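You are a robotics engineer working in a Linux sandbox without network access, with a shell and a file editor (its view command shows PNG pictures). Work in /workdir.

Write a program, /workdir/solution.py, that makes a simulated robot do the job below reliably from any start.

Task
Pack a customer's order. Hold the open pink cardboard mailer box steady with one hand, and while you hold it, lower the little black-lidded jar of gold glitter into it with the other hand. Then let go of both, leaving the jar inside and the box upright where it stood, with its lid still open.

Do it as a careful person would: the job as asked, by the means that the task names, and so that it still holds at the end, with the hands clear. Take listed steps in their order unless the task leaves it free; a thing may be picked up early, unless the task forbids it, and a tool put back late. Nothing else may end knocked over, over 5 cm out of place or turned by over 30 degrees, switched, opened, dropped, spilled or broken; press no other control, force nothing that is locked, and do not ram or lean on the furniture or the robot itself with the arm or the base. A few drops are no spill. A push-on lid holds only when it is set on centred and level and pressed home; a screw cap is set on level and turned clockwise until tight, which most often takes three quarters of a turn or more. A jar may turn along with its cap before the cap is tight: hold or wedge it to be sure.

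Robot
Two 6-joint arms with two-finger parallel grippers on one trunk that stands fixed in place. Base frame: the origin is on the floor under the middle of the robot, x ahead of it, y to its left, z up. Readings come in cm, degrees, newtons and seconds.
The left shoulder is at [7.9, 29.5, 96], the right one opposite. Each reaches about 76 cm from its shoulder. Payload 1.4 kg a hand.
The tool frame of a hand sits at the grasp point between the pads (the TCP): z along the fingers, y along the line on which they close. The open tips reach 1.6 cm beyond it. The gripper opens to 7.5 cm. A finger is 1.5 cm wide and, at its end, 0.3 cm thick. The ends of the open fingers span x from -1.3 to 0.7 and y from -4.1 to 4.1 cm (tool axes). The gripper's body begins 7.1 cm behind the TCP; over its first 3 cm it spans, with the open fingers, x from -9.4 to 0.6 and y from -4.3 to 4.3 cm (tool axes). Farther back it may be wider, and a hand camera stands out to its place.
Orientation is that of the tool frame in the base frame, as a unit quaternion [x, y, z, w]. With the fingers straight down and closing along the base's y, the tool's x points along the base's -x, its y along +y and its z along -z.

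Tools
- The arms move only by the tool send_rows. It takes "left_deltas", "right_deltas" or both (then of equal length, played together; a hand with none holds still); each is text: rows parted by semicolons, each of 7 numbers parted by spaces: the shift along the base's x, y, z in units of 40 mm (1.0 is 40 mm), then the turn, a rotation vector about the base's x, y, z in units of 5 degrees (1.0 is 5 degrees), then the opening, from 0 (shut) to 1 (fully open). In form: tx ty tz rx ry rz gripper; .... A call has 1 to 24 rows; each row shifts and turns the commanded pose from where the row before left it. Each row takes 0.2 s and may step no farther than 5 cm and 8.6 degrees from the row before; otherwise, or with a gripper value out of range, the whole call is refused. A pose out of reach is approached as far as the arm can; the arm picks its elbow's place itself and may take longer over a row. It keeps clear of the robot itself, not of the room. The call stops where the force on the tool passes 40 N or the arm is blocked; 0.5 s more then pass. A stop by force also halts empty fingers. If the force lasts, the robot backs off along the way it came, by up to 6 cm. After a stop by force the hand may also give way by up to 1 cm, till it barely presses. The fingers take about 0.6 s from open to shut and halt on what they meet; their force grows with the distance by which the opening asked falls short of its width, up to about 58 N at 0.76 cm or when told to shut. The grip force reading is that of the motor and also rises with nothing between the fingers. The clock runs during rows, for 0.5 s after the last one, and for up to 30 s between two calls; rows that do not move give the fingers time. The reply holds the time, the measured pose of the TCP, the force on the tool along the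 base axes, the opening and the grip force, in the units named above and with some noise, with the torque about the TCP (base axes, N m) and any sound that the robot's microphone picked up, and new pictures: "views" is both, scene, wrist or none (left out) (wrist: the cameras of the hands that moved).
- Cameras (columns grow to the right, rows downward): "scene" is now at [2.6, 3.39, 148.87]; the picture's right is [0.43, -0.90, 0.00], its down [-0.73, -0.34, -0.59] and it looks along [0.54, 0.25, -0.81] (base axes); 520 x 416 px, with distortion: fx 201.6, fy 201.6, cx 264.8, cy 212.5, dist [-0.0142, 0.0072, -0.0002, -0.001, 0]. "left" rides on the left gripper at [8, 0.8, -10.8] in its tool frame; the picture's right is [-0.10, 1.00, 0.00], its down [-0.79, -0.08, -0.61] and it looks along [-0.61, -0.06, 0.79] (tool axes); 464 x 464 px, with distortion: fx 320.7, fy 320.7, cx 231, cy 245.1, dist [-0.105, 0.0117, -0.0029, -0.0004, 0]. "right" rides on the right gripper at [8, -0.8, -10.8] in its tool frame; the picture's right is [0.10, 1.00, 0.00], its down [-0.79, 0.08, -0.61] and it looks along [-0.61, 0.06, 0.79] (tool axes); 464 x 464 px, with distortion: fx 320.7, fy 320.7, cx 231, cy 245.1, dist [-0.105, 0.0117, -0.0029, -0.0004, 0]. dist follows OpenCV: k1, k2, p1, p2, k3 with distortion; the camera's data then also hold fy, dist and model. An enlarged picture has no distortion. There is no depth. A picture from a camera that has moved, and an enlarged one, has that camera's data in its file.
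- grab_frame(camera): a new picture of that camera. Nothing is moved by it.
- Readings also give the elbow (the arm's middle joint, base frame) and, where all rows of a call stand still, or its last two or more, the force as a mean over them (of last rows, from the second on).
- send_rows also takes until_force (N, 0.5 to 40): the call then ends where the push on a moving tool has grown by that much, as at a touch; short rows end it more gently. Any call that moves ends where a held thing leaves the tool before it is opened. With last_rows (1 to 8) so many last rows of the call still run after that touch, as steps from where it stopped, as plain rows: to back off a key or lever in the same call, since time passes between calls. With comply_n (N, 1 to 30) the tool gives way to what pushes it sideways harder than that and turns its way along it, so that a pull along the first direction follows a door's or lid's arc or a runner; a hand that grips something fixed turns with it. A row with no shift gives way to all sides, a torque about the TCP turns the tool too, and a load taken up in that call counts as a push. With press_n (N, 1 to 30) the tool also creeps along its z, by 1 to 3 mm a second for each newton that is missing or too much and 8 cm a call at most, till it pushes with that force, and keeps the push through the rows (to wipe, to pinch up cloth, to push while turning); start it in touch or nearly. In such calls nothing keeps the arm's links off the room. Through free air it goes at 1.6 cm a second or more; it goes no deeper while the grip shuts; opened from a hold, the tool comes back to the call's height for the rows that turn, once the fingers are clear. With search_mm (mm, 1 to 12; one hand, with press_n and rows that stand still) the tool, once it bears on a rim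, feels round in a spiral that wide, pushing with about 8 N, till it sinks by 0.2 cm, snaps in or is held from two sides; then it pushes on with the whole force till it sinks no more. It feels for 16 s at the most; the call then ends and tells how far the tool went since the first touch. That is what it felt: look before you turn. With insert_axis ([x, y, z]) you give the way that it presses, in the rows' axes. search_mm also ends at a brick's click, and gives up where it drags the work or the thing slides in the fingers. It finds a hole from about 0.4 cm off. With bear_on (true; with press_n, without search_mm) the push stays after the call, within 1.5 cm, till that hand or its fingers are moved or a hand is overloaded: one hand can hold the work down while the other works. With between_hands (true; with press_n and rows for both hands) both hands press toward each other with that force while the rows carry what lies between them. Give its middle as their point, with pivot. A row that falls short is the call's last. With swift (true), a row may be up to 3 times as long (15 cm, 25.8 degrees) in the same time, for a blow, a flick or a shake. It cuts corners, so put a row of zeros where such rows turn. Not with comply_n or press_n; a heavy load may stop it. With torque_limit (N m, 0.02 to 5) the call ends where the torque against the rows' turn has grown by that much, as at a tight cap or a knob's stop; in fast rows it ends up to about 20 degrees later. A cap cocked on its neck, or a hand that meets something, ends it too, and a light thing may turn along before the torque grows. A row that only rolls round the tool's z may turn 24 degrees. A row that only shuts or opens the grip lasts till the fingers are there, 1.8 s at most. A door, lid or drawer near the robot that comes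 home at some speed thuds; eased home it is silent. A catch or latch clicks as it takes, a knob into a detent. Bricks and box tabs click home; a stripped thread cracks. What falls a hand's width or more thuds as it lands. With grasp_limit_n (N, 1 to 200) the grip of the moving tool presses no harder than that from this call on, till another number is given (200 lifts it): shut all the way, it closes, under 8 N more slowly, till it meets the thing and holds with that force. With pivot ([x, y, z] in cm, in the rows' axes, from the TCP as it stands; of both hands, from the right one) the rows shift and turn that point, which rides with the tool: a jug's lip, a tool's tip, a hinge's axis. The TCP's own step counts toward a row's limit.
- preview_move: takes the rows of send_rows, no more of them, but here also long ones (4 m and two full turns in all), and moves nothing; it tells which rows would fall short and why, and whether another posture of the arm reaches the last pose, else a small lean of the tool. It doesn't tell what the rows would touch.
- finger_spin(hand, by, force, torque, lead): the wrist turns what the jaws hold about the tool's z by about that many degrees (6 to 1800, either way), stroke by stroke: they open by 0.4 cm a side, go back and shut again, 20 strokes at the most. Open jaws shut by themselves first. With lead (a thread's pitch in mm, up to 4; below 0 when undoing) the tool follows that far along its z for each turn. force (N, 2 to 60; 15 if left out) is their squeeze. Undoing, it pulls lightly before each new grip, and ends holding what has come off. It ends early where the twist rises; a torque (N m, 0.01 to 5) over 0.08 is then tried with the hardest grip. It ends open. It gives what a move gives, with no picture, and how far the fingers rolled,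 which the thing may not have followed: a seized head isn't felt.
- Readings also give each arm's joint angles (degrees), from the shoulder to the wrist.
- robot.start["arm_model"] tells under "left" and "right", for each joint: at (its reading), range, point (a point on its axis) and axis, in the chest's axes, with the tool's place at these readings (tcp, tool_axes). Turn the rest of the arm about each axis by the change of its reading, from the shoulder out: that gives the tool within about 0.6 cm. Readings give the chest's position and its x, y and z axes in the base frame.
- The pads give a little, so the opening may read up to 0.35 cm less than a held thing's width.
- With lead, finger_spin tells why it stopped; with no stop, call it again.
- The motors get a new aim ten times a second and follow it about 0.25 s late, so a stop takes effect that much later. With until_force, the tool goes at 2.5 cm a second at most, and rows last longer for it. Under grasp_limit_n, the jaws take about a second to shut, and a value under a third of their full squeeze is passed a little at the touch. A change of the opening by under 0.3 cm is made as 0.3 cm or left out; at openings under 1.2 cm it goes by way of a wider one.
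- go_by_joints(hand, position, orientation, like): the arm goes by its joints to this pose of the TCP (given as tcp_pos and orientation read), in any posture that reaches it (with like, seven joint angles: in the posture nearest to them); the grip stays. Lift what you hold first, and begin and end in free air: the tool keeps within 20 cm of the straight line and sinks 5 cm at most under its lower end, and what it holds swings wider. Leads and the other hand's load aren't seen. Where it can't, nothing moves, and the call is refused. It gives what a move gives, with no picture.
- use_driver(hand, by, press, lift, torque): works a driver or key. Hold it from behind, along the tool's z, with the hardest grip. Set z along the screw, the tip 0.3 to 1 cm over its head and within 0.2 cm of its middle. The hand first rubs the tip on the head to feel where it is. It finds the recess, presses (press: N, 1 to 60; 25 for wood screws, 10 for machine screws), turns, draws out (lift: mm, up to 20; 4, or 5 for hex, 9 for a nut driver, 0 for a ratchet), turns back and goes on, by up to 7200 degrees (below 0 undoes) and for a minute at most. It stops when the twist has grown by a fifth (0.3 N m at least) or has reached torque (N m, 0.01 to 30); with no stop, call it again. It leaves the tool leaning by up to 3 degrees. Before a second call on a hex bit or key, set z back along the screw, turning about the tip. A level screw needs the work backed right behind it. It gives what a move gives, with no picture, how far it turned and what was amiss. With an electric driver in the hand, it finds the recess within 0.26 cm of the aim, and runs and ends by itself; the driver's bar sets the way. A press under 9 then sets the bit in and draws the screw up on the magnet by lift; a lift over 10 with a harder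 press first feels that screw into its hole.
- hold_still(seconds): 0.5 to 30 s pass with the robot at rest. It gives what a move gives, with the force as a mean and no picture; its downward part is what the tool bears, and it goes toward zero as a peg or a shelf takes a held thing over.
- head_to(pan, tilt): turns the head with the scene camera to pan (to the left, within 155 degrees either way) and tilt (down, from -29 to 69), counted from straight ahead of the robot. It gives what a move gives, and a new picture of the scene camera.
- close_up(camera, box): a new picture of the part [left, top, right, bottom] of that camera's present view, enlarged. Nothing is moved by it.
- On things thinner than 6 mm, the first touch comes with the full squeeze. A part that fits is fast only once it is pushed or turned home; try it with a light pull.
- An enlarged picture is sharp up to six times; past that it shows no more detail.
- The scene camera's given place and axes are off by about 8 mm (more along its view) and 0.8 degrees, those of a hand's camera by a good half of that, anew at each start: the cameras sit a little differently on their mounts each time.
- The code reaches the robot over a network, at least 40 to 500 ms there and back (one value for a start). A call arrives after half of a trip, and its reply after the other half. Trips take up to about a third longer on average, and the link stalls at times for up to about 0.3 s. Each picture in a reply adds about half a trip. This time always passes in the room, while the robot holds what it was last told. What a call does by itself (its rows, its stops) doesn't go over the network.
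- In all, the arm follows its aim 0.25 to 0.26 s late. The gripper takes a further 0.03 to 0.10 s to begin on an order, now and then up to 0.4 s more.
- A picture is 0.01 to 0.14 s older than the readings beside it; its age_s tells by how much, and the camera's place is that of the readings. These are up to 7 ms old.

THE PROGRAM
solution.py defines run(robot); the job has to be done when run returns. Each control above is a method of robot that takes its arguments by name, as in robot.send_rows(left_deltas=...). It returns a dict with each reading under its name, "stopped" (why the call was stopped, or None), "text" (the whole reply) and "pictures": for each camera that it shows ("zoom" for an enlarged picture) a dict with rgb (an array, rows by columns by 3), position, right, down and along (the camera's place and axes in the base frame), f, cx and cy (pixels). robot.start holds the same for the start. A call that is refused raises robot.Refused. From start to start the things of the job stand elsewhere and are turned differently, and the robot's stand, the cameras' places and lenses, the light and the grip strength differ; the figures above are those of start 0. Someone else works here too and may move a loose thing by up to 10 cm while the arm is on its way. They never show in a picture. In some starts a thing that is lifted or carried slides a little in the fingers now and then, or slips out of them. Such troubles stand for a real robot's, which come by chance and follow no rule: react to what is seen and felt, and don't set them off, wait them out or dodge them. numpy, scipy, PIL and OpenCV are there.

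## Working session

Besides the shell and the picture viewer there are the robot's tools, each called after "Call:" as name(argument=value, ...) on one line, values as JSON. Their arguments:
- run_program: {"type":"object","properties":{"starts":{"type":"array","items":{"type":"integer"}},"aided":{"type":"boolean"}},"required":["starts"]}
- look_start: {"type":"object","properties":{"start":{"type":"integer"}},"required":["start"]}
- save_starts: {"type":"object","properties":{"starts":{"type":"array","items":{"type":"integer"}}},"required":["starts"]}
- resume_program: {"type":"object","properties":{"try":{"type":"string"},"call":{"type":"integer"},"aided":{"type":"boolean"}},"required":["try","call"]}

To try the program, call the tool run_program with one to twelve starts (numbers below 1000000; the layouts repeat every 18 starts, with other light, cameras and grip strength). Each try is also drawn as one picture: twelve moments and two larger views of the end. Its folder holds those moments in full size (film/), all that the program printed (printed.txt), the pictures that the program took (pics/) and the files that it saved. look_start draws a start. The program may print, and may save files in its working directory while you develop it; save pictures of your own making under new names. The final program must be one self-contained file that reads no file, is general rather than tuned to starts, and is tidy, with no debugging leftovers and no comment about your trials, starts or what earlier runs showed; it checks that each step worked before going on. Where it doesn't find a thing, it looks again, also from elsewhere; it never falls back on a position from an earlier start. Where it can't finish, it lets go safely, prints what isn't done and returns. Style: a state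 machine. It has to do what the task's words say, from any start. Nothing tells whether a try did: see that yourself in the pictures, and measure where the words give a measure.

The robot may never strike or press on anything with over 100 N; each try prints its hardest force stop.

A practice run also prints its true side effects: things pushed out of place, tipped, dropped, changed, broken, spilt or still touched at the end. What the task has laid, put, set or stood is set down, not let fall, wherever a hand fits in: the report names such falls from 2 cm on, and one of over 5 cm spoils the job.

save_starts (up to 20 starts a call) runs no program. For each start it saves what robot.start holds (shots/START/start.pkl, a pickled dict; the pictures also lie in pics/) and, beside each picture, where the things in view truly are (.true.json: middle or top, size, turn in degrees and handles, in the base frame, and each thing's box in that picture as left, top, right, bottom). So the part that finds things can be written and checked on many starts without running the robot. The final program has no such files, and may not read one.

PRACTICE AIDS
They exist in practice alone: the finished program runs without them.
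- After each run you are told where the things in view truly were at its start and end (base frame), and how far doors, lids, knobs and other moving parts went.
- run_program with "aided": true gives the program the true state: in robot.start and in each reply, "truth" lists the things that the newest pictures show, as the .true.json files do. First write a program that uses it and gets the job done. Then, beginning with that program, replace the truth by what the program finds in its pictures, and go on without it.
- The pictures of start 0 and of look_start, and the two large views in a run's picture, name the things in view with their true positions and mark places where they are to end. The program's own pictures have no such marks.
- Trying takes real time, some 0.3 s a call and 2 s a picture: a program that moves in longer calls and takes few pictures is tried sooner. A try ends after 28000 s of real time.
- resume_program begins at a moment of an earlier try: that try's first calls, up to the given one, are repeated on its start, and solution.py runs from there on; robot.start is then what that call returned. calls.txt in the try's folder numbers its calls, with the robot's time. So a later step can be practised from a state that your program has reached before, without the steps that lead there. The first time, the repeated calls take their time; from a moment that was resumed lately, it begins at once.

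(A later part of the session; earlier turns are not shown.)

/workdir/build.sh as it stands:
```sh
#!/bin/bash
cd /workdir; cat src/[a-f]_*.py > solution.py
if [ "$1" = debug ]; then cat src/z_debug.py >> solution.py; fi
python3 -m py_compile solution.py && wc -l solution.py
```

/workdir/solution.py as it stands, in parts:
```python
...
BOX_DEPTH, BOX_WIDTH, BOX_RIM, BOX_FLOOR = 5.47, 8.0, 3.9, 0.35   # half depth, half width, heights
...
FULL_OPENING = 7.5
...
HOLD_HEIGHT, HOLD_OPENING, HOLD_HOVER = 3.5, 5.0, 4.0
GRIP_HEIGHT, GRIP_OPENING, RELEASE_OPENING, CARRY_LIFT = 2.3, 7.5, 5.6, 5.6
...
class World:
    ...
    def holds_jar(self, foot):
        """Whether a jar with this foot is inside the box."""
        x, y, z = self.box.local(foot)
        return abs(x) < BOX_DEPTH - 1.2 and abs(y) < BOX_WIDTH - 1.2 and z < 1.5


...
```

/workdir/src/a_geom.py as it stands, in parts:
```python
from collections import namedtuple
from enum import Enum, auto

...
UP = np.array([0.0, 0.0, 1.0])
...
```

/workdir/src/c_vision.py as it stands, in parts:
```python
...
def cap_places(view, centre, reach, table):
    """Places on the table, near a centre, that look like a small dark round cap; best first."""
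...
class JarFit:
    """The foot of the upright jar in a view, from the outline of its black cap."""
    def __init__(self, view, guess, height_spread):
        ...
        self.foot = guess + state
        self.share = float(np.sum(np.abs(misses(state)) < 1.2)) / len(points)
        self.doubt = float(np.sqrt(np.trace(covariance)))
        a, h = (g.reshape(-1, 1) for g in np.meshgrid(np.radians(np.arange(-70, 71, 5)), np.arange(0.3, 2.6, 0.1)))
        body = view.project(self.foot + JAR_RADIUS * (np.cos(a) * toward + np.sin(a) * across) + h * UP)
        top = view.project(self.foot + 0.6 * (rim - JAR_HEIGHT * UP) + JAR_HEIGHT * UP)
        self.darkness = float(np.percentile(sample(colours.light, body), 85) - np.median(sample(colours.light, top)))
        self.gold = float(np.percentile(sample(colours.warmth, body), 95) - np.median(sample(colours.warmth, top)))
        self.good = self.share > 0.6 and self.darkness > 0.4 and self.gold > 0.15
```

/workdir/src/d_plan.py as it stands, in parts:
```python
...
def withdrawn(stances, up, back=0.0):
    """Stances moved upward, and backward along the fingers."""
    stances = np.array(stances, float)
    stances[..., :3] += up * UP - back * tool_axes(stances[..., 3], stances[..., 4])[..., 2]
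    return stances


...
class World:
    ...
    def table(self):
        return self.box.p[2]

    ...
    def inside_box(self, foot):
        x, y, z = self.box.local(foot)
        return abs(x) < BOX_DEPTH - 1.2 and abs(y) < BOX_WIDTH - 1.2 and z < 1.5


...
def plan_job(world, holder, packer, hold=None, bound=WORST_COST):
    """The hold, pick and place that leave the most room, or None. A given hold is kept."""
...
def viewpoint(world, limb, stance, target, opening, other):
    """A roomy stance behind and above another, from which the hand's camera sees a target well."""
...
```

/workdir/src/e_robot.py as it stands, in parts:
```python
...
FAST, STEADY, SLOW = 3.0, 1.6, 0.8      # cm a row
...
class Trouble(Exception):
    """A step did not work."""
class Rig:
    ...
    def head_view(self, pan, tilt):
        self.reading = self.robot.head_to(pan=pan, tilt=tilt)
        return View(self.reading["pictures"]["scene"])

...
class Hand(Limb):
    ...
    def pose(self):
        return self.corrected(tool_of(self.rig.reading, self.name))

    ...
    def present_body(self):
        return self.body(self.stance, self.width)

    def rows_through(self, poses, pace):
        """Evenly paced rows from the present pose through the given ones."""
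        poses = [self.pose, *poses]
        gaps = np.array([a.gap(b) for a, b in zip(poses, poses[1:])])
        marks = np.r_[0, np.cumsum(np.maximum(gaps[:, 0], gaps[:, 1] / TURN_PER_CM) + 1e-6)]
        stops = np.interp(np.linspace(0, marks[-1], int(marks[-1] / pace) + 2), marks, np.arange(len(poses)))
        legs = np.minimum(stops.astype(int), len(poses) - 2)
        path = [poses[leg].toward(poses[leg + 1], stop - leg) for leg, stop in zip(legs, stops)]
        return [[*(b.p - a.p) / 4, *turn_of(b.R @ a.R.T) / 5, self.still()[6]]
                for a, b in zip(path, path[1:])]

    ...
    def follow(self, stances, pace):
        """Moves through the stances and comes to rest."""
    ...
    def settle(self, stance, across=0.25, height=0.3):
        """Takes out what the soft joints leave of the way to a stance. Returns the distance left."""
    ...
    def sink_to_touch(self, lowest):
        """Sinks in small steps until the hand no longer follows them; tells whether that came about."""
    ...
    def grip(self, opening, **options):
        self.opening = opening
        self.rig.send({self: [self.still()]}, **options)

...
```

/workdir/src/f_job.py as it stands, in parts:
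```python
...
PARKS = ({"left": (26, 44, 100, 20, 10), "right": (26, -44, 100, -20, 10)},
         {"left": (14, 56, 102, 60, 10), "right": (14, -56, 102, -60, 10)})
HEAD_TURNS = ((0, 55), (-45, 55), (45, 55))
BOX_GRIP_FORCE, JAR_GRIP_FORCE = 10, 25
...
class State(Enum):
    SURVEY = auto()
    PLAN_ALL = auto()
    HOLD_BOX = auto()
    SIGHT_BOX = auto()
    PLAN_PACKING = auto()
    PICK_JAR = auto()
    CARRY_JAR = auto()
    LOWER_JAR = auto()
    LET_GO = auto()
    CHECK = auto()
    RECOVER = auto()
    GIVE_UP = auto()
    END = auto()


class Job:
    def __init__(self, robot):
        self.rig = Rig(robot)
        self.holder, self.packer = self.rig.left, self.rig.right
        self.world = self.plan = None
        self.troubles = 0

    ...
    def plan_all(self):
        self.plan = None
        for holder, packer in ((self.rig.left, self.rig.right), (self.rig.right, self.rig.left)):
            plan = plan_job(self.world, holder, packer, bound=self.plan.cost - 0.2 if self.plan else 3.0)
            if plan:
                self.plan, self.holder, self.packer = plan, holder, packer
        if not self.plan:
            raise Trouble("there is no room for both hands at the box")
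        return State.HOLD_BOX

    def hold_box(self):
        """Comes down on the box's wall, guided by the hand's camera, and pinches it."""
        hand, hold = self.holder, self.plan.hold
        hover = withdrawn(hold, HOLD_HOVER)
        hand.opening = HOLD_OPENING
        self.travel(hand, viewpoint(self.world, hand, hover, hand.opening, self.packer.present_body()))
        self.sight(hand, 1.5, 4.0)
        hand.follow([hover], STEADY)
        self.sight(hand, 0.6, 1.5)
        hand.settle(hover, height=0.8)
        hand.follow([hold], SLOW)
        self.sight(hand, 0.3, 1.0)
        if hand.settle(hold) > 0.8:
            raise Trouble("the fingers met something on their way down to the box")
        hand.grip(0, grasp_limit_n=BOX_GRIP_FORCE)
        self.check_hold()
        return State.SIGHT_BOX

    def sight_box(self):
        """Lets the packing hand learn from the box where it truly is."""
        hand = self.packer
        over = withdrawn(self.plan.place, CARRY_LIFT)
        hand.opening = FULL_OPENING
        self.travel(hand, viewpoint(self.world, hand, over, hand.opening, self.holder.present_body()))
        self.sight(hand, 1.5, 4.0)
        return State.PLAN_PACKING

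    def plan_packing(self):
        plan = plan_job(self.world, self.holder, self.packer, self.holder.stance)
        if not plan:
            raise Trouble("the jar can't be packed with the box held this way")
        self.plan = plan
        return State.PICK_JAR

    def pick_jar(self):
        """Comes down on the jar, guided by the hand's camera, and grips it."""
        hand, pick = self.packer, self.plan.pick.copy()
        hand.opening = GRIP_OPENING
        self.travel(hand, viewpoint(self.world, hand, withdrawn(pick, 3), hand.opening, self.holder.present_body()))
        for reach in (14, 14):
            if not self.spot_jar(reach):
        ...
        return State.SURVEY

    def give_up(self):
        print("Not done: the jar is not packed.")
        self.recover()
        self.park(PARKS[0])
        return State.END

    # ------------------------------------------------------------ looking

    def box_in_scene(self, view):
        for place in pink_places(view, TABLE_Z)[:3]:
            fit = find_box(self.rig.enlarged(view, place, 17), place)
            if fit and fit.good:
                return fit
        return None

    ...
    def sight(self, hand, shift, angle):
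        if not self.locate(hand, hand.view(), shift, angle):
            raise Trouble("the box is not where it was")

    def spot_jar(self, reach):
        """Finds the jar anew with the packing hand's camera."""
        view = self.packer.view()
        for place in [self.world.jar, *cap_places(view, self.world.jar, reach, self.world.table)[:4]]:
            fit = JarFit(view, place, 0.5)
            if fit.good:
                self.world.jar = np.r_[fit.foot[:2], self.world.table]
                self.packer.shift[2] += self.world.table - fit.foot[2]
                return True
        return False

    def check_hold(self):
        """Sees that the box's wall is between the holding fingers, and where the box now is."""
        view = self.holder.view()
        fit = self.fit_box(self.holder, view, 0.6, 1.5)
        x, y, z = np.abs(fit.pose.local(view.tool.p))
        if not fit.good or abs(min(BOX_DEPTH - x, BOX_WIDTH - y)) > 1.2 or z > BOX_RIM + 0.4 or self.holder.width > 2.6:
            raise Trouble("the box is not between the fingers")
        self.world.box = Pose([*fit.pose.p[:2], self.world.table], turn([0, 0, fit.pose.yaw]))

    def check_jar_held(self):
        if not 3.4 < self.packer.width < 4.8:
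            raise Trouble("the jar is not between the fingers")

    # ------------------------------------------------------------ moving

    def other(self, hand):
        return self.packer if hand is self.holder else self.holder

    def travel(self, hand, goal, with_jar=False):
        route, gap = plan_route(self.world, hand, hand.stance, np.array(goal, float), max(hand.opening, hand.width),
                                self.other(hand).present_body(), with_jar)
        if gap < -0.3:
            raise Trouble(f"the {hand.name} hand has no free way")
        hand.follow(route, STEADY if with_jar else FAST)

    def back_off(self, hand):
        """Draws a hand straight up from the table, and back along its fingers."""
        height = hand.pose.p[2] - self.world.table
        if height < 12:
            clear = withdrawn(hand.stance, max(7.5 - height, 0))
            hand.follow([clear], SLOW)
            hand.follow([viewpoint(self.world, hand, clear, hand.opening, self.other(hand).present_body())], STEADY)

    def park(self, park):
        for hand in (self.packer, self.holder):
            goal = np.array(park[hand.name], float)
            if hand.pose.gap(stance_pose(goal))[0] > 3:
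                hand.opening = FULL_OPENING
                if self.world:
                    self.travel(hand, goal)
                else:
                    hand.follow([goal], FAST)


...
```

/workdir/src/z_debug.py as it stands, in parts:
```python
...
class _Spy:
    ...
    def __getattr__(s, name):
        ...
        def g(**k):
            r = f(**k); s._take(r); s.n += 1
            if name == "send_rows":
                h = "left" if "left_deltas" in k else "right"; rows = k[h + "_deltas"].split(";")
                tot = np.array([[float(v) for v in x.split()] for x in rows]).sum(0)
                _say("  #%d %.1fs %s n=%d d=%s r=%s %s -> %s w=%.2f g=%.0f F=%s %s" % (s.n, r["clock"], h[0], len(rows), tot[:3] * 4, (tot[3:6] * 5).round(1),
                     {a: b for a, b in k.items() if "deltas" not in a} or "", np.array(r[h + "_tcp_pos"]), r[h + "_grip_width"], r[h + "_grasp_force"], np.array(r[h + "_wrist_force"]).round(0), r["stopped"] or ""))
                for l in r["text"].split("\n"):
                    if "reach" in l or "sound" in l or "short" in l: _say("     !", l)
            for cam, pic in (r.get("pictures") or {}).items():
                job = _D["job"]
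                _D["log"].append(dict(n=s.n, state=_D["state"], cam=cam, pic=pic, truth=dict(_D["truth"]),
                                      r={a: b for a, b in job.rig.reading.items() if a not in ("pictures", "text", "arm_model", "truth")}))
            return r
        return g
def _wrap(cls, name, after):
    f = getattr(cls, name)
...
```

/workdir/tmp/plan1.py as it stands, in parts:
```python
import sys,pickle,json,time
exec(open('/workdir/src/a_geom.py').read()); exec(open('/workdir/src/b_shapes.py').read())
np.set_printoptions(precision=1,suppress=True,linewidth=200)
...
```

```bash
cd /workdir && python3 - <<'EOF'
p='/workdir/src/f_job.py'; s=open(p).read()
a=s.index("    def hold_box(self):"); b=s.index("    # ------------------------------------------------------------ looking")
s=s[:a]+'''    def hold_box(self):
        """Comes down on the box's wall, guided by the hand's camera, and pinches it."""
        hand, hold = self.holder, self.plan.hold
        hover = withdrawn(hold, HOLD_HOVER)
        hand.opening = HOLD_OPENING
        self.travel(hand, self.viewpoint(hand, hold, hold[:3]))
        self.sight(hand, 1.5, 4.0)
        with hand.trying(hold):
            hand.follow([hover], STEADY)
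            self.sight(hand, 0.6, 1.5)
            hand.settle(hover, height=0.8)
            hand.follow([hold], SLOW)
            self.sight(hand, 0.3, 1.0)
            if hand.settle(hold) > 0.8:
                raise Trouble("the fingers met something on their way down to the box")
            hand.grip(0, grasp_limit_n=BOX_GRIP_FORCE)
            self.check_hold()
        return State.SIGHT_BOX

    def sight_box(self):
        """Lets the packing hand learn from the box where it truly is."""
        hand = self.packer
        hand.opening = FULL_OPENING
        with hand.trying(self.plan.place):
            self.travel(hand, self.viewpoint(hand, withdrawn(self.plan.place, 2), self.world.box.p + 2 * UP))
            self.sight(hand, 1.5, 4.0)
        return State.PLAN_PACKING

    def plan_packing(self):
        plan = plan_job(self.world, self.holder, self.packer, self.holder.stance)
        if not plan:
            self.holder.failed.append(self.plan.hold)
            raise Trouble("the jar can't be packed with the box held this way")
        self.plan = plan
        return State.PICK_JAR

    def pick_jar(self):
        """Comes down on the jar, guided by the hand's camera, and grips it."""
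        hand, pick = self.packer, self.plan.pick.copy()
        hand.opening = FULL_OPENING
        with hand.trying(pick):
            self.travel(hand, self.viewpoint(hand, pick, pick[:3]))
            for _ in range(2):
                self.spot_jar()
                if np.linalg.norm(self.world.jar[:2] - self.plan.pick[:2]) > 2.5:
                    return State.PLAN_PACKING
                pick[:2] = self.world.jar[:2]
                hand.settle(withdrawn(pick, 4), height=0.8)
            hand.follow([pick], SLOW)
            if hand.settle(pick) > 0.8:
                raise Trouble("the fingers met something on their way down to the jar")
            hand.grip(0, grasp_limit_n=JAR_GRIP_FORCE)
            self.picked_at = hand.stance
            self.check_jar_held()
        hand.view()
        return State.CARRY_JAR

    def carry_jar(self):
        with self.packer.trying(self.plan.place):
            self.carry_to(self.plan.place)
        return State.LOWER_JAR

    def lower_jar(self):
        """Lowers the jar to the box's floor, with the box still held."""
        hand, place = self.packer, self.plan.place
        self.check_hold()
        with hand.trying(place):
            self.sight(hand, 0.6, 1.5)
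            hand.settle(withdrawn(place, CARRY_LIFT - BOX_FLOOR), height=0.8)
            hand.follow([withdrawn(place, 2.5)], SLOW)
            self.sight(hand, 0.3, 1.0)
            self.check_jar_held()
            self.set_down(place, BOX_FLOOR)
        return State.RELEASE_JAR

    def release_jar(self):
        self.world.jar = np.r_[self.packer.pose.p[:2], self.world.table + BOX_FLOOR]
        self.packer.grip(RELEASE_OPENING)
        self.back_off(self.packer)
        self.sight(self.packer, 0.6, 1.5)
        fit = JarFit(self.packer.view(), self.world.jar, 0.5)
        if not (fit.capped and self.world.inside_box(fit.foot)):
            raise Trouble("the jar is not seen standing in the box")
        return State.RELEASE_BOX

    def release_box(self):
        self.holder.grip(HOLD_OPENING)
        self.back_off(self.holder)
        return State.CHECK

    def check(self):
        self.park(PARKS[0])
        view = self.rig.head_view(*HEAD_TURNS[0])
        box = self.box_in_scene(view)
        print("Done.")
        return State.END

    def recover(self):
        """Puts the jar back if it is in hand, lets go of the box and begins again."""
        if self.holds_jar():
            self.carry_to(self.picked_at)
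            self.set_down(self.picked_at, 0.0)
        self.let_go()
        return State.SURVEY

    def give_up(self):
        print("Not done: the jar is not packed.")
        if self.holds_jar():
            self.packer.sink_to_touch(self.world.table)
        self.let_go()
        self.park(PARKS[0])
        return State.END

'''+s[b:]
s=s.replace("    LET_GO = auto()","    RELEASE_JAR = auto()\n    RELEASE_BOX = auto()")
s=s.replace("self.world = self.plan = None","self.world = self.plan = self.picked_at = None")
s=s.replace("else 3.0)","else WORST_COST)")
a=s.index("    def spot_jar("); b=s.index("    def check_hold(")
s=s[:a]+'''    def spot_jar(self):
        """Finds the jar anew with the packing hand's camera."""
        view, level = self.packer.view(), self.world.jar[2]
        for place in [self.world.jar, *cap_places(view, self.world.jar, 14, level)[:4]]:
            fit = JarFit(view, place, 0.5)
            if fit.good:
                self.world.jar = np.r_[fit.foot[:2], level]
                self.packer.shift[2] += level - fit.foot[2]
                return
        raise Trouble("the jar is not where it was")

'''+s[b:]
a=s.index("    def check_jar_held("); b=s.index("    # ------------------------------------------------------------ moving")
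s=s[:a]+'''    def holds_jar(self):
        return self.packer.opening == 0 and 3.0 < self.packer.width < 4.8

    def check_jar_held(self):
        if not self.holds_jar():
            raise Trouble("the jar is not between the fingers")

'''+s[b:]
a=s.index("    def back_off("); b=s.index("    def park(")
s=s[:a]+'''    def viewpoint(self, hand, stance, target):
        return viewpoint(self.world, hand, stance, target, hand.opening, self.other(hand).present_body())

    def carry_to(self, stance):
        """Lifts the jar just clear of the box's rim and takes it to above a stance."""
        hand = self.packer
        height = self.picked_at[2] + CARRY_LIFT
        hand.follow([np.r_[hand.stance[:2], height, hand.stance[3:]]], STEADY)
        self.check_jar_held()
        hand.view()
        self.travel(hand, np.r_[stance[:2], height, stance[3:]], with_jar=True)
        self.check_jar_held()

    def set_down(self, stance, floor):
        """Lowers the jar until it stands on a floor that lies so high above the table."""
        hand, height = self.packer, self.picked_at[2] + floor
        hand.follow([np.r_[stance[:2], height + 0.6, stance[3:]]], SLOW)
        if not hand.sink_to_touch(height - 1.5) or hand.pose.p[2] > height + 2.0:
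            raise Trouble("the jar did not come to stand")

    def back_off(self, hand):
        """Draws a hand straight up from the table, and back to where it sees what it has left."""
        stance = hand.stance
        if stance[2] - self.world.table < 10:
            hand.follow([withdrawn(stance, max(self.world.table + 8 - stance[2], 0))], SLOW)
            self.travel(hand, self.viewpoint(hand, stance, stance[:3]))

    def let_go(self):
        for hand in (self.packer, self.holder):
            if hand.opening == 0:
                hand.grip(max(RELEASE_OPENING, hand.width + 1.2))
            if self.world:
                self.back_off(hand)

'''+s[b:]
open(p,'w').write(s)
p='/workdir/src/e_robot.py'; s=open(p).read()
s=s.replace('''    def rows_through(''','''    @contextmanager
    def trying(self, stance):
        """Notes the stance as one that failed, should there be trouble."""
        try:
            yield
        except Trouble:
            self.failed.append(stance)
            raise

    def rows_through(''')
open(p,'w').write(s)
p='/workdir/src/a_geom.py'; s=open(p).read()
s=s.replace("from enum import","from contextlib import contextmanager\nfrom enum import"); open(p,'w').write(s)
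p='/workdir/src/c_vision.py'; s=open(p).read()
s=s.replace("        self.good = self.share > 0.6 and self.darkness > 0.4 and self.gold > 0.15","        self.capped = self.share > 0.55 and self.darkness > 0.25\n        self.good = self.capped and self.darkness > 0.4 and self.gold > 0.15"); open(p,'w').write(s)
p='/workdir/src/z_debug.py'; s=open(p).read()
s=s.replace('''            return r
        return g
def _wrap''','''            return r
        return g
def _wrap''')
open(p,'w').write(s)
EOF
./build.sh debug
```

```text
1269 solution.py
```

Call:
run_program(starts=[20,29,33,101,102,103,104,105,106,107,108,109], aided=true)

```text
start 20: the program ran to its end; ended at 93 s after 51 calls; force stops 0; side effects: none; picture: runs/011_start20/film.png
truly, at the start (base frame, cm): mailer box middle [42.2, 13.4, 78.0], turned -113.0 degrees; glitter jar middle [49.0, -8.0, 77.6], turned -90.0 degrees; mailer lid middle [45.3, 20.8, 85.9], turned to 115.0 degrees (shut 0.0, open 115.0); lid middle [49.0, -8.0, 79.1], turned -90.0 degrees; kitchen scale tare button middle [62.4, 10.5, 77.9], slid to -0.0 (shut 0.0, open 0.2)
truly, at the end (base frame, cm): mailer box middle [42.3, 13.6, 78.0], turned -112.0 degrees; glitter jar middle [45.2, 13.8, 78.0], turned -93.0 degrees; mailer lid middle [45.3, 21.1, 85.9], turned to 115.0 degrees (shut 0.0, open 115.0); lid middle [45.2, 13.8, 79.5], turned -93.0 degrees
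truly, parts that move: mailer lid turns from 0 (shut) to 115 (open) degrees: 115 at the start, 115 to 115 on the way, 115 at the end; kitchen scale tare button slides from 0 (shut) to 2 (open) mm: -0 at the start, -0 to -0 on the way, -0 at the end; blue pouch zip turns from 0 (shut) to 70 (open) degrees: -0 at the start, -0 to -0 on the way, -0 at the end
Done.

start 29: the program ran to its end; ended at 226 s after 112 calls; force stops 0; side effects: none; picture: runs/011_start29/film.png
truly, at the start (base frame, cm): mailer box middle [48.1, 16.4, 78.0], turned -140.0 degrees; glitter jar middle [54.0, -3.0, 77.6], turned -90.0 degrees; mailer lid middle [54.3, 21.6, 85.9], turned to 115.0 degrees (shut 0.0, open 115.0); lid middle [54.0, -3.0, 79.1], turned -90.0 degrees
truly, at the end (base frame, cm): mailer box middle [47.4, 15.8, 78.0], turned -142.0 degrees; glitter jar middle [50.4, 14.9, 78.0], turned -92.0 degrees; mailer lid middle [53.7, 20.7, 85.9], turned to 114.9 degrees (shut 0.0, open 115.0); lid middle [50.4, 14.9, 79.5], turned -92.0 degrees
truly, parts that move: mailer lid turns from 0 (shut) to 115 (open) degrees: 115 at the start, 114.3 to 115 on the way, 114.9 at the end; kitchen scale tare button slides from 0 (shut) to 2 (open) mm: -0 at the start, -0 to -0 on the way, -0 at the end; blue pouch zip turns from 0 (shut) to 70 (open) degrees: -0 at the start, -0 to -0 on the way, -0 at the end
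RELEASE_JAR: the right hand fell short by 4.6 cm
PLAN_PACKING: the jar can't be packed with the box held this way
PLAN_PACKING: the jar can't be packed with the box held this way
PLAN_PACKING: the jar can't be packed with the box held this way
Not done: the jar is not packed.

start 33: the program ran to its end; ended at 90 s after 54 calls; force stops 0; side effects: none; picture: runs/011_start33/film.png
truly, at the start (base frame, cm): mailer box middle [47.5, 8.5, 78.0], turned -100.0 degrees; glitter jar middle [49.0, -8.0, 77.6], turned -90.0 degrees; mailer lid middle [48.8, 16.5, 85.9], turned to 115.0 degrees (shut 0.0, open 115.0); lid middle [49.0, -8.0, 79.1], turned -90.0 degrees; kitchen scale tare button middle [62.4, 10.5, 77.9], slid to -0.0 (shut 0.0, open 0.2)
truly, at the end (base frame, cm): mailer box middle [47.5, 8.7, 78.0], turned -100.0 degrees; glitter jar middle [50.5, 10.7, 78.0], turned -101.0 degrees; mailer lid middle [48.9, 16.6, 85.9], turned to 114.6 degrees (shut 0.0, open 115.0)
truly, parts that move: mailer lid turns from 0 (shut) to 115 (open) degrees: 115 at the start, 114.6 to 115 on the way, 114.6 at the end; kitchen scale tare button slides from 0 (shut) to 2 (open) mm: -0 at the start, -0 to -0 on the way, -0 at the end; blue pouch zip turns from 0 (shut) to 70 (open) degrees: -0 at the start, -0 to -0 on the way, -0 at the end
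Done.

start 101: the program ran to its end; ended at 96 s after 48 calls; force stops 0; side effects: none; picture: runs/011_start101/film.png
truly, at the start (base frame, cm): mailer box middle [48.1, 16.4, 78.0], turned -140.0 degrees; glitter jar middle [54.0, -3.0, 77.6], turned -90.0 degrees; mailer lid middle [54.3, 21.6, 85.9], turned to 115.0 degrees (shut 0.0, open 115.0); lid middle [54.0, -3.0, 79.1], turned -90.0 degrees
truly, at the end (base frame, cm): mailer box middle [47.8, 16.6, 78.0], turned -140.0 degrees; glitter jar middle [51.1, 16.2, 78.0], turned -91.0 degrees; mailer lid middle [54.0, 21.8, 85.9], turned to 115.0 degrees (shut 0.0, open 115.0); lid middle [51.1, 16.2, 79.5], turned -91.0 degrees
truly, parts that move: mailer lid turns from 0 (shut) to 115 (open) degrees: 115 at the start, 114.8 to 115 on the way, 115 at the end; kitchen scale tare button slides from 0 (shut) to 2 (open) mm: -0 at the start, -0 to -0 on the way, -0 at the end; blue pouch zip turns from 0 (shut) to 70 (open) degrees: -0 at the start, -0 to -0 on the way, -0 at the end
Done.

start 102: the program ran to its end; ended at 160 s after 103 calls; force stops 0; side effects: glitter gold is still touched; glitter gold/cap is still touched; picture: runs/011_start102/film.png
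truly, at the start (base frame, cm): mailer box middle [37.4, 3.3, 78.0], turned 6.0 degrees; glitter jar middle [49.0, -8.0, 77.6], turned -90.0 degrees; mailer lid middle [29.4, 2.5, 85.9], turned to 115.0 degrees (shut 0.0, open 115.0); lid middle [49.0, -8.0, 79.1], turned -90.0 degrees; kitchen scale tare button middle [62.4, 10.5, 77.9], slid to -0.0 (shut 0.0, open 0.2)
truly, at the end (base frame, cm): mailer box middle [37.4, 3.1, 78.0], turned 6.0 degrees; glitter jar middle [26.1, -42.0, 97.4], turned 151.0 degrees; lid middle [26.8, -42.3, 98.8], turned 151.0 degrees; mailer lid middle [29.4, 2.2, 85.9], turned to 115.0 degrees (shut 0.0, open 115.0)
truly, parts that move: mailer lid turns from 0 (shut) to 115 (open) degrees: 115 at the start, 115 to 115 on the way, 115 at the end; kitchen scale tare button slides from 0 (shut) to 2 (open) mm: -0 at the start, -0 to -0 on the way, -0 at the end; blue pouch zip turns from 0 (shut) to 70 (open) degrees: -0 at the start, -0 to -0 on the way, -0 at the end
RELEASE_JAR: the jar is not seen standing in the box
SURVEY: the jar is not to be seen
SURVEY: the jar is not to be seen
SURVEY: the jar is not to be seen
Not done: the jar is not packed.

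start 103: the program ran to its end; ended at 253 s after 130 calls; force stops 0; side effects: none; picture: runs/011_start103/film.png
truly, at the start (base frame, cm): mailer box middle [45.6, 18.0, 78.0], turned 171.0 degrees; glitter jar middle [49.0, -8.0, 77.6], turned -90.0 degrees; mailer lid middle [53.6, 16.7, 85.9], turned to 115.0 degrees (shut 0.0, open 115.0); lid middle [49.0, -8.0, 79.1], turned -90.0 degrees; kitchen scale tare button middle [62.4, 10.5, 77.9], slid to -0.0 (shut 0.0, open 0.2); kitchen scale middle [71.0, 16.0, 76.9], turned -90.0 degrees
truly, at the end (base frame, cm): mailer box middle [45.3, 17.8, 78.0], turned 168.0 degrees; glitter jar middle [45.0, 14.5, 78.0], turned -95.0 degrees; lid middle [45.0, 14.5, 79.5], turned -95.0 degrees; mailer lid middle [53.2, 16.1, 85.9], turned to 115.0 degrees (shut 0.0, open 115.0)
truly, parts that move: mailer lid turns from 0 (shut) to 115 (open) degrees: 115 at the start, 114.7 to 115 on the way, 115 at the end; kitchen scale tare button slides from 0 (shut) to 2 (open) mm: -0 at the start, -0 to -0 on the way, -0 at the end; blue pouch zip turns from 0 (shut) to 70 (open) degrees: -0 at the start, -0 to -0 on the way, -0 at the end
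HOLD_BOX: the box is not between the fingers
HOLD_BOX: the box is not between the fingers
LOWER_JAR: the box is not between the fingers
LOWER_JAR: the box is not between the fingers
Not done: the jar is not packed.

start 104: the program ran to its end; ended at 100 s after 52 calls; force stops 0; side effects: none; picture: runs/011_start104/film.png
truly, at the start (base frame, cm): mailer box middle [55.1, 12.1, 78.0], turned -174.0 degrees; glitter jar middle [54.0, -3.0, 77.6], turned -90.0 degrees; lid middle [54.0, -3.0, 79.1], turned -90.0 degrees; mailer lid middle [63.1, 12.9, 85.9], turned to 115.0 degrees (shut 0.0, open 115.0)
truly, at the end (base frame, cm): mailer box middle [55.2, 12.2, 78.0], turned -174.0 degrees; glitter jar middle [55.9, 8.7, 78.0], turned -92.0 degrees
truly, parts that move: mailer lid turns from 0 (shut) to 115 (open) degrees: 115 at the start, 115 to 115 on the way, 115 at the end; blue pouch zip turns from 0 (shut) to 70 (open) degrees: -0 at the start, -0 to -0 on the way, -0 at the end; kitchen scale tare button slides from 0 (shut) to 2 (open) mm: -0 at the start, -0 to -0 on the way, -0 at the end
Done.

start 105: the program ran to its end; ended at 123 s after 70 calls; force stops 0; side effects: none; picture: runs/011_start105/film.png
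truly, at the start (base frame, cm): mailer box middle [47.5, 8.5, 78.0], turned -100.0 degrees; glitter jar middle [49.0, -8.0, 77.6], turned -90.0 degrees; mailer lid middle [48.9, 16.5, 85.9], turned to 115.0 degrees (shut 0.0, open 115.0); lid middle [49.0, -8.0, 79.1], turned -90.0 degrees; kitchen scale tare button middle [62.4, 10.5, 77.9], slid to -0.0 (shut 0.0, open 0.2)
truly, at the end (base frame, cm): mailer box middle [47.4, 8.6, 78.0], turned -99.0 degrees; glitter jar middle [51.7, 10.7, 78.0], turned -133.0 degrees; mailer lid middle [48.7, 16.6, 85.9], turned to 115.0 degrees (shut 0.0, open 115.0)
truly, parts that move: mailer lid turns from 0 (shut) to 115 (open) degrees: 115 at the start, 115 to 115 on the way, 115 at the end; kitchen scale tare button slides from 0 (shut) to 2 (open) mm: -0 at the start, -0 to -0 on the way, -0 at the end; blue pouch zip turns from 0 (shut) to 70 (open) degrees: -0 at the start, -0 to -0 on the way, -0 at the end
CHECK: the left hand fell short by 17.7 cm
PLAN_ALL: there is no room for both hands at the box
PLAN_ALL: there is no room for both hands at the box
PLAN_ALL: there is no room for both hands at the box
Not done: the jar is not packed.

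start 106: the program ran to its end; ended at 92 s after 49 calls; force stops 0; side effects: none; picture: runs/011_start106/film.png
truly, at the start (base frame, cm): mailer box middle [45.5, -10.7, 78.0], turned -33.0 degrees; glitter jar middle [32.5, -36.8, 77.6], turned -135.0 degrees; mailer lid middle [38.8, -6.3, 85.9], turned to 115.0 degrees (shut 0.0, open 115.0); lid middle [32.5, -36.8, 79.1], turned -135.0 degrees; kitchen scale tare button middle [55.1, -33.2, 77.9], slid to -0.0 (shut 0.0, open 0.2); plastic spoon middle [38.5, -62.3, 80.5], turned 178.0 degrees; kitchen scale middle [65.1, -35.4, 76.9], turned -135.0 degrees; mixing tub middle [36.1, -64.4, 79.9], turned -121.0 degrees
truly, at the end (base frame, cm): mailer box middle [45.7, -10.8, 78.0], turned -33.0 degrees; glitter jar middle [43.5, -13.8, 78.0], turned -135.0 degrees; plastic spoon middle [38.5, -62.3, 80.5], turned 178.0 degrees; mixing tub middle [36.1, -64.4, 79.9], turned -121.0 degrees; blue pouch zip middle [28.9, -72.5, 76.8], turned to -0.0 degrees (shut 0.0, open 70.0); pigment pouch middle [24.7, -72.7, 76.8], turned -87.0 degrees; work towel middle [37.3, -72.7, 76.3], its own corners [[45.2, -38.0, 76.3], [2.8, -80.4, 76.3], [29.6, -107.4, 76.3], [72.0, -64.9, 76.3]], 100% lying open; kitchen scale tare button middle [55.1, -33.2, 77.9], slid to -0.0 (shut 0.0, open 0.2); lid middle [43.5, -13.8, 79.5], turned -135.0 degrees; mailer lid middle [39.0, -6.5, 85.9], turned to 114.2 degrees (shut 0.0, open 115.0)
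truly, parts that move: mailer lid turns from 0 (shut) to 115 (open) degrees: 115 at the start, 114.2 to 115 on the way, 114.2 at the end; kitchen scale tare button slides from 0 (shut) to 2 (open) mm: -0 at the start, -0 to -0 on the way, -0 at the end; blue pouch zip turns from 0 (shut) to 70 (open) degrees: -0 at the start, -0 to -0 on the way, -0 at the end
Done.

start 107: the program ran to its end; ended at 86 s after 53 calls; force stops 0; side effects: none; picture: runs/011_start107/film.png
truly, at the start (base frame, cm): mailer box middle [48.9, 17.3, 78.0], turned -20.0 degrees; glitter jar middle [54.0, -13.0, 77.6], turned -90.0 degrees; mailer lid middle [41.3, 20.1, 85.9], turned to 115.0 degrees (shut 0.0, open 115.0); lid middle [54.0, -13.0, 79.1], turned -90.0 degrees
truly, at the end (base frame, cm): mailer box middle [49.4, 16.9, 78.0], turned -18.0 degrees; glitter jar middle [48.0, 13.8, 78.0], turned -91.0 degrees; mailer lid middle [41.7, 19.4, 85.9], turned to 115.0 degrees (shut 0.0, open 115.0); lid middle [48.0, 13.8, 79.5], turned -91.0 degrees
truly, parts that move: mailer lid turns from 0 (shut) to 115 (open) degrees: 115 at the start, 115 to 115 on the way, 115 at the end; kitchen scale tare button slides from 0 (shut) to 2 (open) mm: -0 at the start, -0 to -0 on the way, -0 at the end; blue pouch zip turns from 0 (shut) to 70 (open) degrees: -0 at the start, -0 to -0 on the way, -0 at the end
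Done.

start 108: the program ran to its end; ended at 176 s after 104 calls; force stops 0; side effects: none; picture: runs/011_start108/film.png
truly, at the start (base frame, cm): mailer box middle [38.0, 14.9, 78.0], turned -172.0 degrees; glitter jar middle [49.0, -8.0, 77.6], turned -90.0 degrees; mailer lid middle [46.0, 16.0, 85.9], turned to 115.0 degrees (shut 0.0, open 115.0); lid middle [49.0, -8.0, 79.1], turned -90.0 degrees
truly, at the end (base frame, cm): mailer box middle [37.9, 15.1, 78.0], turned -173.0 degrees; glitter jar middle [38.5, 11.8, 78.0], turned -88.0 degrees; mailer lid middle [45.9, 16.1, 85.9], turned to 115.0 degrees (shut 0.0, open 115.0); lid middle [38.5, 11.8, 79.5], turned -88.0 degrees
truly, parts that move: mailer lid turns from 0 (shut) to 115 (open) degrees: 115 at the start, 115 to 115 on the way, 115 at the end; blue pouch zip turns from 0 (shut) to 70 (open) degrees: -0 at the start, -0 to -0 on the way, -0 at the end; kitchen scale tare button slides from 0 (shut) to 2 (open) mm: -0 at the start, -0 to -0 on the way, -0 at the end
LOWER_JAR: the box is not between the fingers
HOLD_BOX: the box is not between the fingers
Done.

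start 109: the program ran to its end; ended at 101 s after 54 calls; force stops 0; side effects: none; picture: runs/011_start109/film.png
truly, at the start (base frame, cm): mailer box middle [45.9, 10.2, 78.0], turned 145.0 degrees; glitter jar middle [54.0, -8.0, 77.6], turned -90.0 degrees; mailer lid middle [52.5, 5.6, 85.9], turned to 115.0 degrees (shut 0.0, open 115.0); lid middle [54.0, -8.0, 79.1], turned -90.0 degrees; kitchen scale tare button middle [67.4, 10.5, 77.9], slid to -0.0 (shut 0.0, open 0.2)
truly, at the end (base frame, cm): mailer box middle [45.9, 10.0, 78.0], turned 145.0 degrees; glitter jar middle [43.8, 7.2, 78.0], turned -141.0 degrees
truly, parts that move: mailer lid turns from 0 (shut) to 115 (open) degrees: 115 at the start, 115 to 115 on the way, 115 at the end; kitchen scale tare button slides from 0 (shut) to 2 (open) mm: -0 at the start, -0 to -0 on the way, -0 at the end; blue pouch zip turns from 0 (shut) to 70 (open) degrees: -0 at the start, -0 to -0 on the way, -0 at the end
Done.
```

```bash
cd /workdir && cat build.sh && wc -l src/*.py && cat src/a_geom.py src/b_shapes.py
```

```text
#!/bin/bash
cd /workdir; cat src/[a-f]_*.py > solution.py
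if [ "$1" = debug ]; then cat src/z_debug.py >> solution.py; fi
python3 -m py_compile solution.py && wc -l solution.py
  183 src/a_geom.py
   53 src/b_shapes.py
  250 src/c_vision.py
  256 src/d_plan.py
  142 src/e_robot.py
  315 src/f_job.py
   39 src/x_move.py
   70 src/z_debug.py
 1308 total
from collections import namedtuple
from contextlib import contextmanager
from enum import Enum, auto

import cv2
import numpy as np
from scipy import ndimage
from scipy.spatial.transform import Rotation

UP = np.array([0.0, 0.0, 1.0])


# ---------------------------------------------------------------- geometry

def unit(v):
    v = np.asarray(v, float)
    return v / (np.linalg.norm(v, axis=-1, keepdims=True) + 1e-12)


def turn(rotvec_deg):
    """Rotation matrix of a rotation vector in degrees."""
    return Rotation.from_rotvec(np.asarray(rotvec_deg, float), degrees=True).as_matrix()


def turn_of(matrix):
    """Rotation vector in degrees of a rotation matrix."""
    return Rotation.from_matrix(matrix).as_rotvec(degrees=True)


def wrap(deg):
    return (deg + 180.0) % 360.0 - 180.0


class Pose:
    """A rigid frame: origin p (cm) and axes R (columns)."""

    def __init__(self, p, R):
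        self.p = np.asarray(p, float)
        self.R = np.asarray(R, float)

    def __matmul__(self, other):
        return Pose(self.p + self.R @ other.p, self.R @ other.R)

    def inverse(self):
        return Pose(-self.R.T @ self.p, self.R.T)

    def apply(self, points):
        return np.asarray(points, float) @ self.R.T + self.p

    def local(self, points):
        return (np.asarray(points, float) - self.p) @ self.R

    def shifted(self, shift):
        return Pose(self.p + np.asarray(shift, float), self.R)

    def toward(self, other, share):
        return Pose(self.p + share * (other.p - self.p),
                    turn(share * turn_of(other.R @ self.R.T)) @ self.R)

    def gap(self, other):
        """Distance (cm) and angle (degrees) to another pose."""
        return np.linalg.norm(other.p - self.p), np.linalg.norm(turn_of(other.R @ self.R.T))

    @property
    def yaw(self):
        return np.degrees(np.arctan2(self.R[1, 0], self.R[0, 0]))


def tool_axes(heading, lean):
    """Tool axes with a level closing line. The fingers lean by `lean` degrees from
    straight down toward `heading`; the hand camera is on the side they lean away from."""
    h, t = np.broadcast_arrays(np.radians(heading), np.radians(lean))
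    z = np.stack([np.cos(h) * np.sin(t), np.sin(h) * np.sin(t), -np.cos(t)], -1)
    y = np.stack([-np.sin(h), np.cos(h), np.zeros_like(h)], -1)
    return np.stack([np.cross(y, z), y, z], -1)


class Arm:
    """Closed-form inverse kinematics of one arm, built from the robot's arm model."""

    def __init__(self, model, chest):
        used = [0, 1, 3, 4, 5, 6]
        self.at = np.array(model["at"], float)[used]
        self.range = np.array(model["range"], float)[used]
        point = chest.apply(np.array(model["point"], float)[used])
        axis = unit(np.array(model["axis"], float)[used] @ chest.R.T)
        tool = Pose(chest.apply(model["tcp"]), chest.R @ np.array(model["tool_axes"], float).T)
        wrist = point[4] + axis[4] * np.dot(point[5] - point[4], axis[4])
        self.base, self.height = point[0], point[1, 2]
        self.wrist_in_tool = tool.local(wrist)
        out = unit((wrist - self.base) * [1, 1, 0])
        side = np.cross(UP, out)
        self.offset = np.dot(point[1] - self.base, out)
        self.links = np.linalg.norm([point[2] - point[1], point[3] - point[2], wrist - point[3]], axis=1)
        _, _, raw = self._raw(tool.p, tool.R)
        across = np.cross(side, unit(wrist - point[3]))
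        signs = [axis[0] @ UP, axis[1] @ side, axis[2] @ side, axis[3] @ side,
                 -axis[4] @ across, axis[5] @ tool.R[:, 2]]
        self.sign = np.sign(signs)
        self.zero = raw

    def _raw(self, p, R):
        """Joint places, spare stretch (cm) and geometric joint angles for tool poses."""
        wrist = p + R @ self.wrist_in_tool
        out = unit((wrist - self.base) * [1, 1, 0])
        side = np.cross(UP, out)
        x, z = R[..., 0], R[..., 2]
        swing = np.sum(z * side, -1)
        along = unit(z - swing[..., None] * side)
        pitch_joint = wrist - self.links[2] * along
        r = np.sum((pitch_joint - self.base) * out, -1) - self.offset
        h = pitch_joint[..., 2] - self.height
        a, b, d = self.links[0], self.links[1], np.hypot(r, h)
        bend = np.arccos(np.clip((d * d - a * a - b * b) / (2 * a * b), -1, 1))
        upper = np.arctan2(r, h) - np.arctan2(b * np.sin(bend), a + b * np.cos(bend))
        last = np.arctan2(np.sum(along * out, -1), along[..., 2])
        across = np.cross(side, along)
        roll = np.arctan2(np.sum(x * np.cross(z, across), -1), np.sum(x * across, -1))
        angles = np.stack([np.arctan2(out[..., 1], out[..., 0]), upper, bend, last - upper - bend,
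                           np.arcsin(np.clip(swing, -1, 1)), roll], -1)
        shoulder = self.base * [1, 1, 0] + self.offset * out + self.height * UP
        elbow = shoulder + a * (np.sin(upper)[..., None] * out + np.cos(upper)[..., None] * UP)
        return np.stack([shoulder, elbow, pitch_joint, wrist], -2), a + b - d, np.degrees(angles)

    def solve(self, p, R):
        """Joint places, and the margin to the arm's limits (degrees; negative when out of reach)."""
        joints, spare, raw = self._raw(np.asarray(p, float), R)
        q = self.at + self.sign * wrap(raw - self.zero)
        margin = np.minimum(q - self.range[:, 0], self.range[:, 1] - q).min(-1)
        return joints, np.minimum(margin, 10.0 * spare)


def chest_of(reading):
    return Pose(reading["chest position"], np.array(reading["chest axes"], float).T)


def tool_of(reading, hand):
    return Pose(reading[hand + "_tcp_pos"], Rotation.from_quat(reading[hand + "_orientation"]).as_matrix())


class View:
    """A picture with its camera."""

    def __init__(self, picture):
        self.rgb = np.asarray(picture["rgb"])
        axes = np.column_stack([picture["right"], picture["down"], picture["along"]])
        self.pose = Pose(picture["position"], Rotation.from_matrix(axes).as_matrix())
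        self.f = np.array([picture["f"], picture.get("fy", picture["f"])], float)
        self.centre = np.array([picture["cx"], picture["cy"]], float)
        self.dist = np.array(picture.get("dist", np.zeros(5)), float)
        self.size = np.array(self.rgb.shape[1::-1])

    def _distort(self, xy):
        k1, k2, p1, p2, k3 = self.dist
        x, y = xy[..., 0], xy[..., 1]
        r2 = np.minimum(x * x + y * y, 4.0)
        gain = 1 + r2 * (k1 + r2 * (k2 + r2 * k3))
        return np.stack([x * gain + 2 * p1 * x * y + p2 * (r2 + 2 * x * x),
                         y * gain + p1 * (r2 + 2 * y * y) + 2 * p2 * x * y], -1)

    def pixels(self, in_camera):
        """Pixels of points given in the camera's frame."""
        xy = in_camera[..., :2] / np.maximum(in_camera[..., 2:], 0.5)
        return self._distort(xy) * self.f + self.centre

    def project(self, points):
        return self.pixels(self.pose.local(points))

    def rays(self, pixels):
        """Directions in the camera's frame (z = 1) through pixels."""
        aim = (np.asarray(pixels, float) - self.centre) / self.f
        xy = aim.copy()
        for _ in range(10):
            xy += aim - self._distort(xy)
        return np.concatenate([xy, np.ones_like(xy[..., :1])], -1)

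    def on_level(self, pixels, z):
        """Where the rays through pixels meet the level plane at height z."""
        rays = self.rays(pixels) @ self.pose.R.T
        return self.pose.p + rays * ((z - self.pose.p[2]) / np.minimum(rays[..., 2:], -1e-3))

    def inside(self, pixels, border=0):
        return np.all((pixels >= border) & (pixels <= self.size - 1 - border), -1)


# ---------------------------------------------------------------- shapes (cm)

TABLE_Z = 76.0
BOX_DEPTH, BOX_WIDTH = 5.47, 8.0        # from the box's middle
BOX_RIM, BOX_FLOOR, BOX_WALL = 3.9, 0.35, 0.28
LID_OPEN, FLOOR_PLATE = 115.0, 4
JAR_RADIUS, JAR_HEIGHT, CAP_RADIUS = 2.1, 3.5, 2.05
FULL_OPENING = 7.5
FINGER_PAD = np.array([[-2.8, 0, -1.55], [-1.7, 0, 0.1], [-0.28, 0, 1.62], [0.7, 0, 1.62], [0.75, 0, -2.5]])
CAMERA_IN_TOOL = np.array([8.0, 0.0, -10.8])
LINK_RADII = (4.2, 4.8, 4.2, 4.2, 4.5, 5.0)


def box_plates(lid_angle=LID_OPEN):
    """The box as rectangles: four walls, floor, lid, tuck flap and tab. Its frame lies in the
    middle of its underside, with x toward the front wall and y along the hinge."""
    a = np.radians(lid_angle)
    along, inward = np.array([np.cos(a), 0, np.sin(a)]), np.array([np.sin(a), 0, -np.cos(a)])
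    hinge = np.array([-5.44, 0.0, 4.0])

    def strip(start, end, half):
        side = np.array([0.0, half, 0.0])
        return [start - side, start + side, end + side, end - side]

    floor = np.array([[1, 1, 0], [-1, 1, 0], [-1, -1, 0], [1, -1, 0]]) * [BOX_DEPTH, BOX_WIDTH, 0]
    walls = [[p, q, q + BOX_RIM * UP, p + BOX_RIM * UP] for p, q in zip(floor, np.roll(floor, -1, 0))]
    return np.array(walls + [floor, strip(hinge, hinge + 11.1 * along, 7.91),
                             strip(hinge + 10.8 * along, hinge + 10.8 * along + 2.1 * inward, 7.59),
                             strip(hinge + 10.8 * along, hinge + 12.3 * along, 1.66)])


def hand_spheres(opening):
    """Spheres (x, y, z, radius; tool frame) that cover a hand: fingers, slide, motor, camera."""
    spheres = []
    for z, back, thickness in ((1.3, -0.7, 0.5), (0.2, -1.9, 0.7), (-1.0, -3.0, 0.9), (-2.4, -4.3, 1.4),
                               (-4.0, -6.0, 2.0), (-5.8, -9.1, 2.5)):
        r = thickness / 2
        count = int(np.ceil((0.8 - back - thickness) / (1.0 + r))) + 1
        spheres += [(x, side * (opening / 2 + r), z, r)
                    for x in np.linspace(back + r, 0.8 - r, count) for side in (-1, 1)]
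    spheres += [(x, y, -7.5, 1.3) for x in np.linspace(-8.1, -0.4, 4) for y in (-3.3, -1.1, 1.1, 3.3)]
    spheres += [(-4.4, 0, z, 3.0) for z in (-10.0, -12.2, -14.4, -16.6)] + [(-7.8, 0, -9.8, 1.8)]
    spheres += [(x, 0, -12.1, 0.9) for x in (0.0, 2.0, 4.0, 6.0)] + [(9.1, 0, -11.9, 1.9)]
    return np.array(spheres)


def jar_spheres():
    """Spheres that cover an upright jar, from its foot."""
    a = np.radians(np.arange(0, 360, 45))
    return np.array([((JAR_RADIUS - 0.5) * np.cos(t), (JAR_RADIUS - 0.5) * np.sin(t), z, 0.6)
                     for t in a for z in (0.55, JAR_HEIGHT - 0.55)])
```

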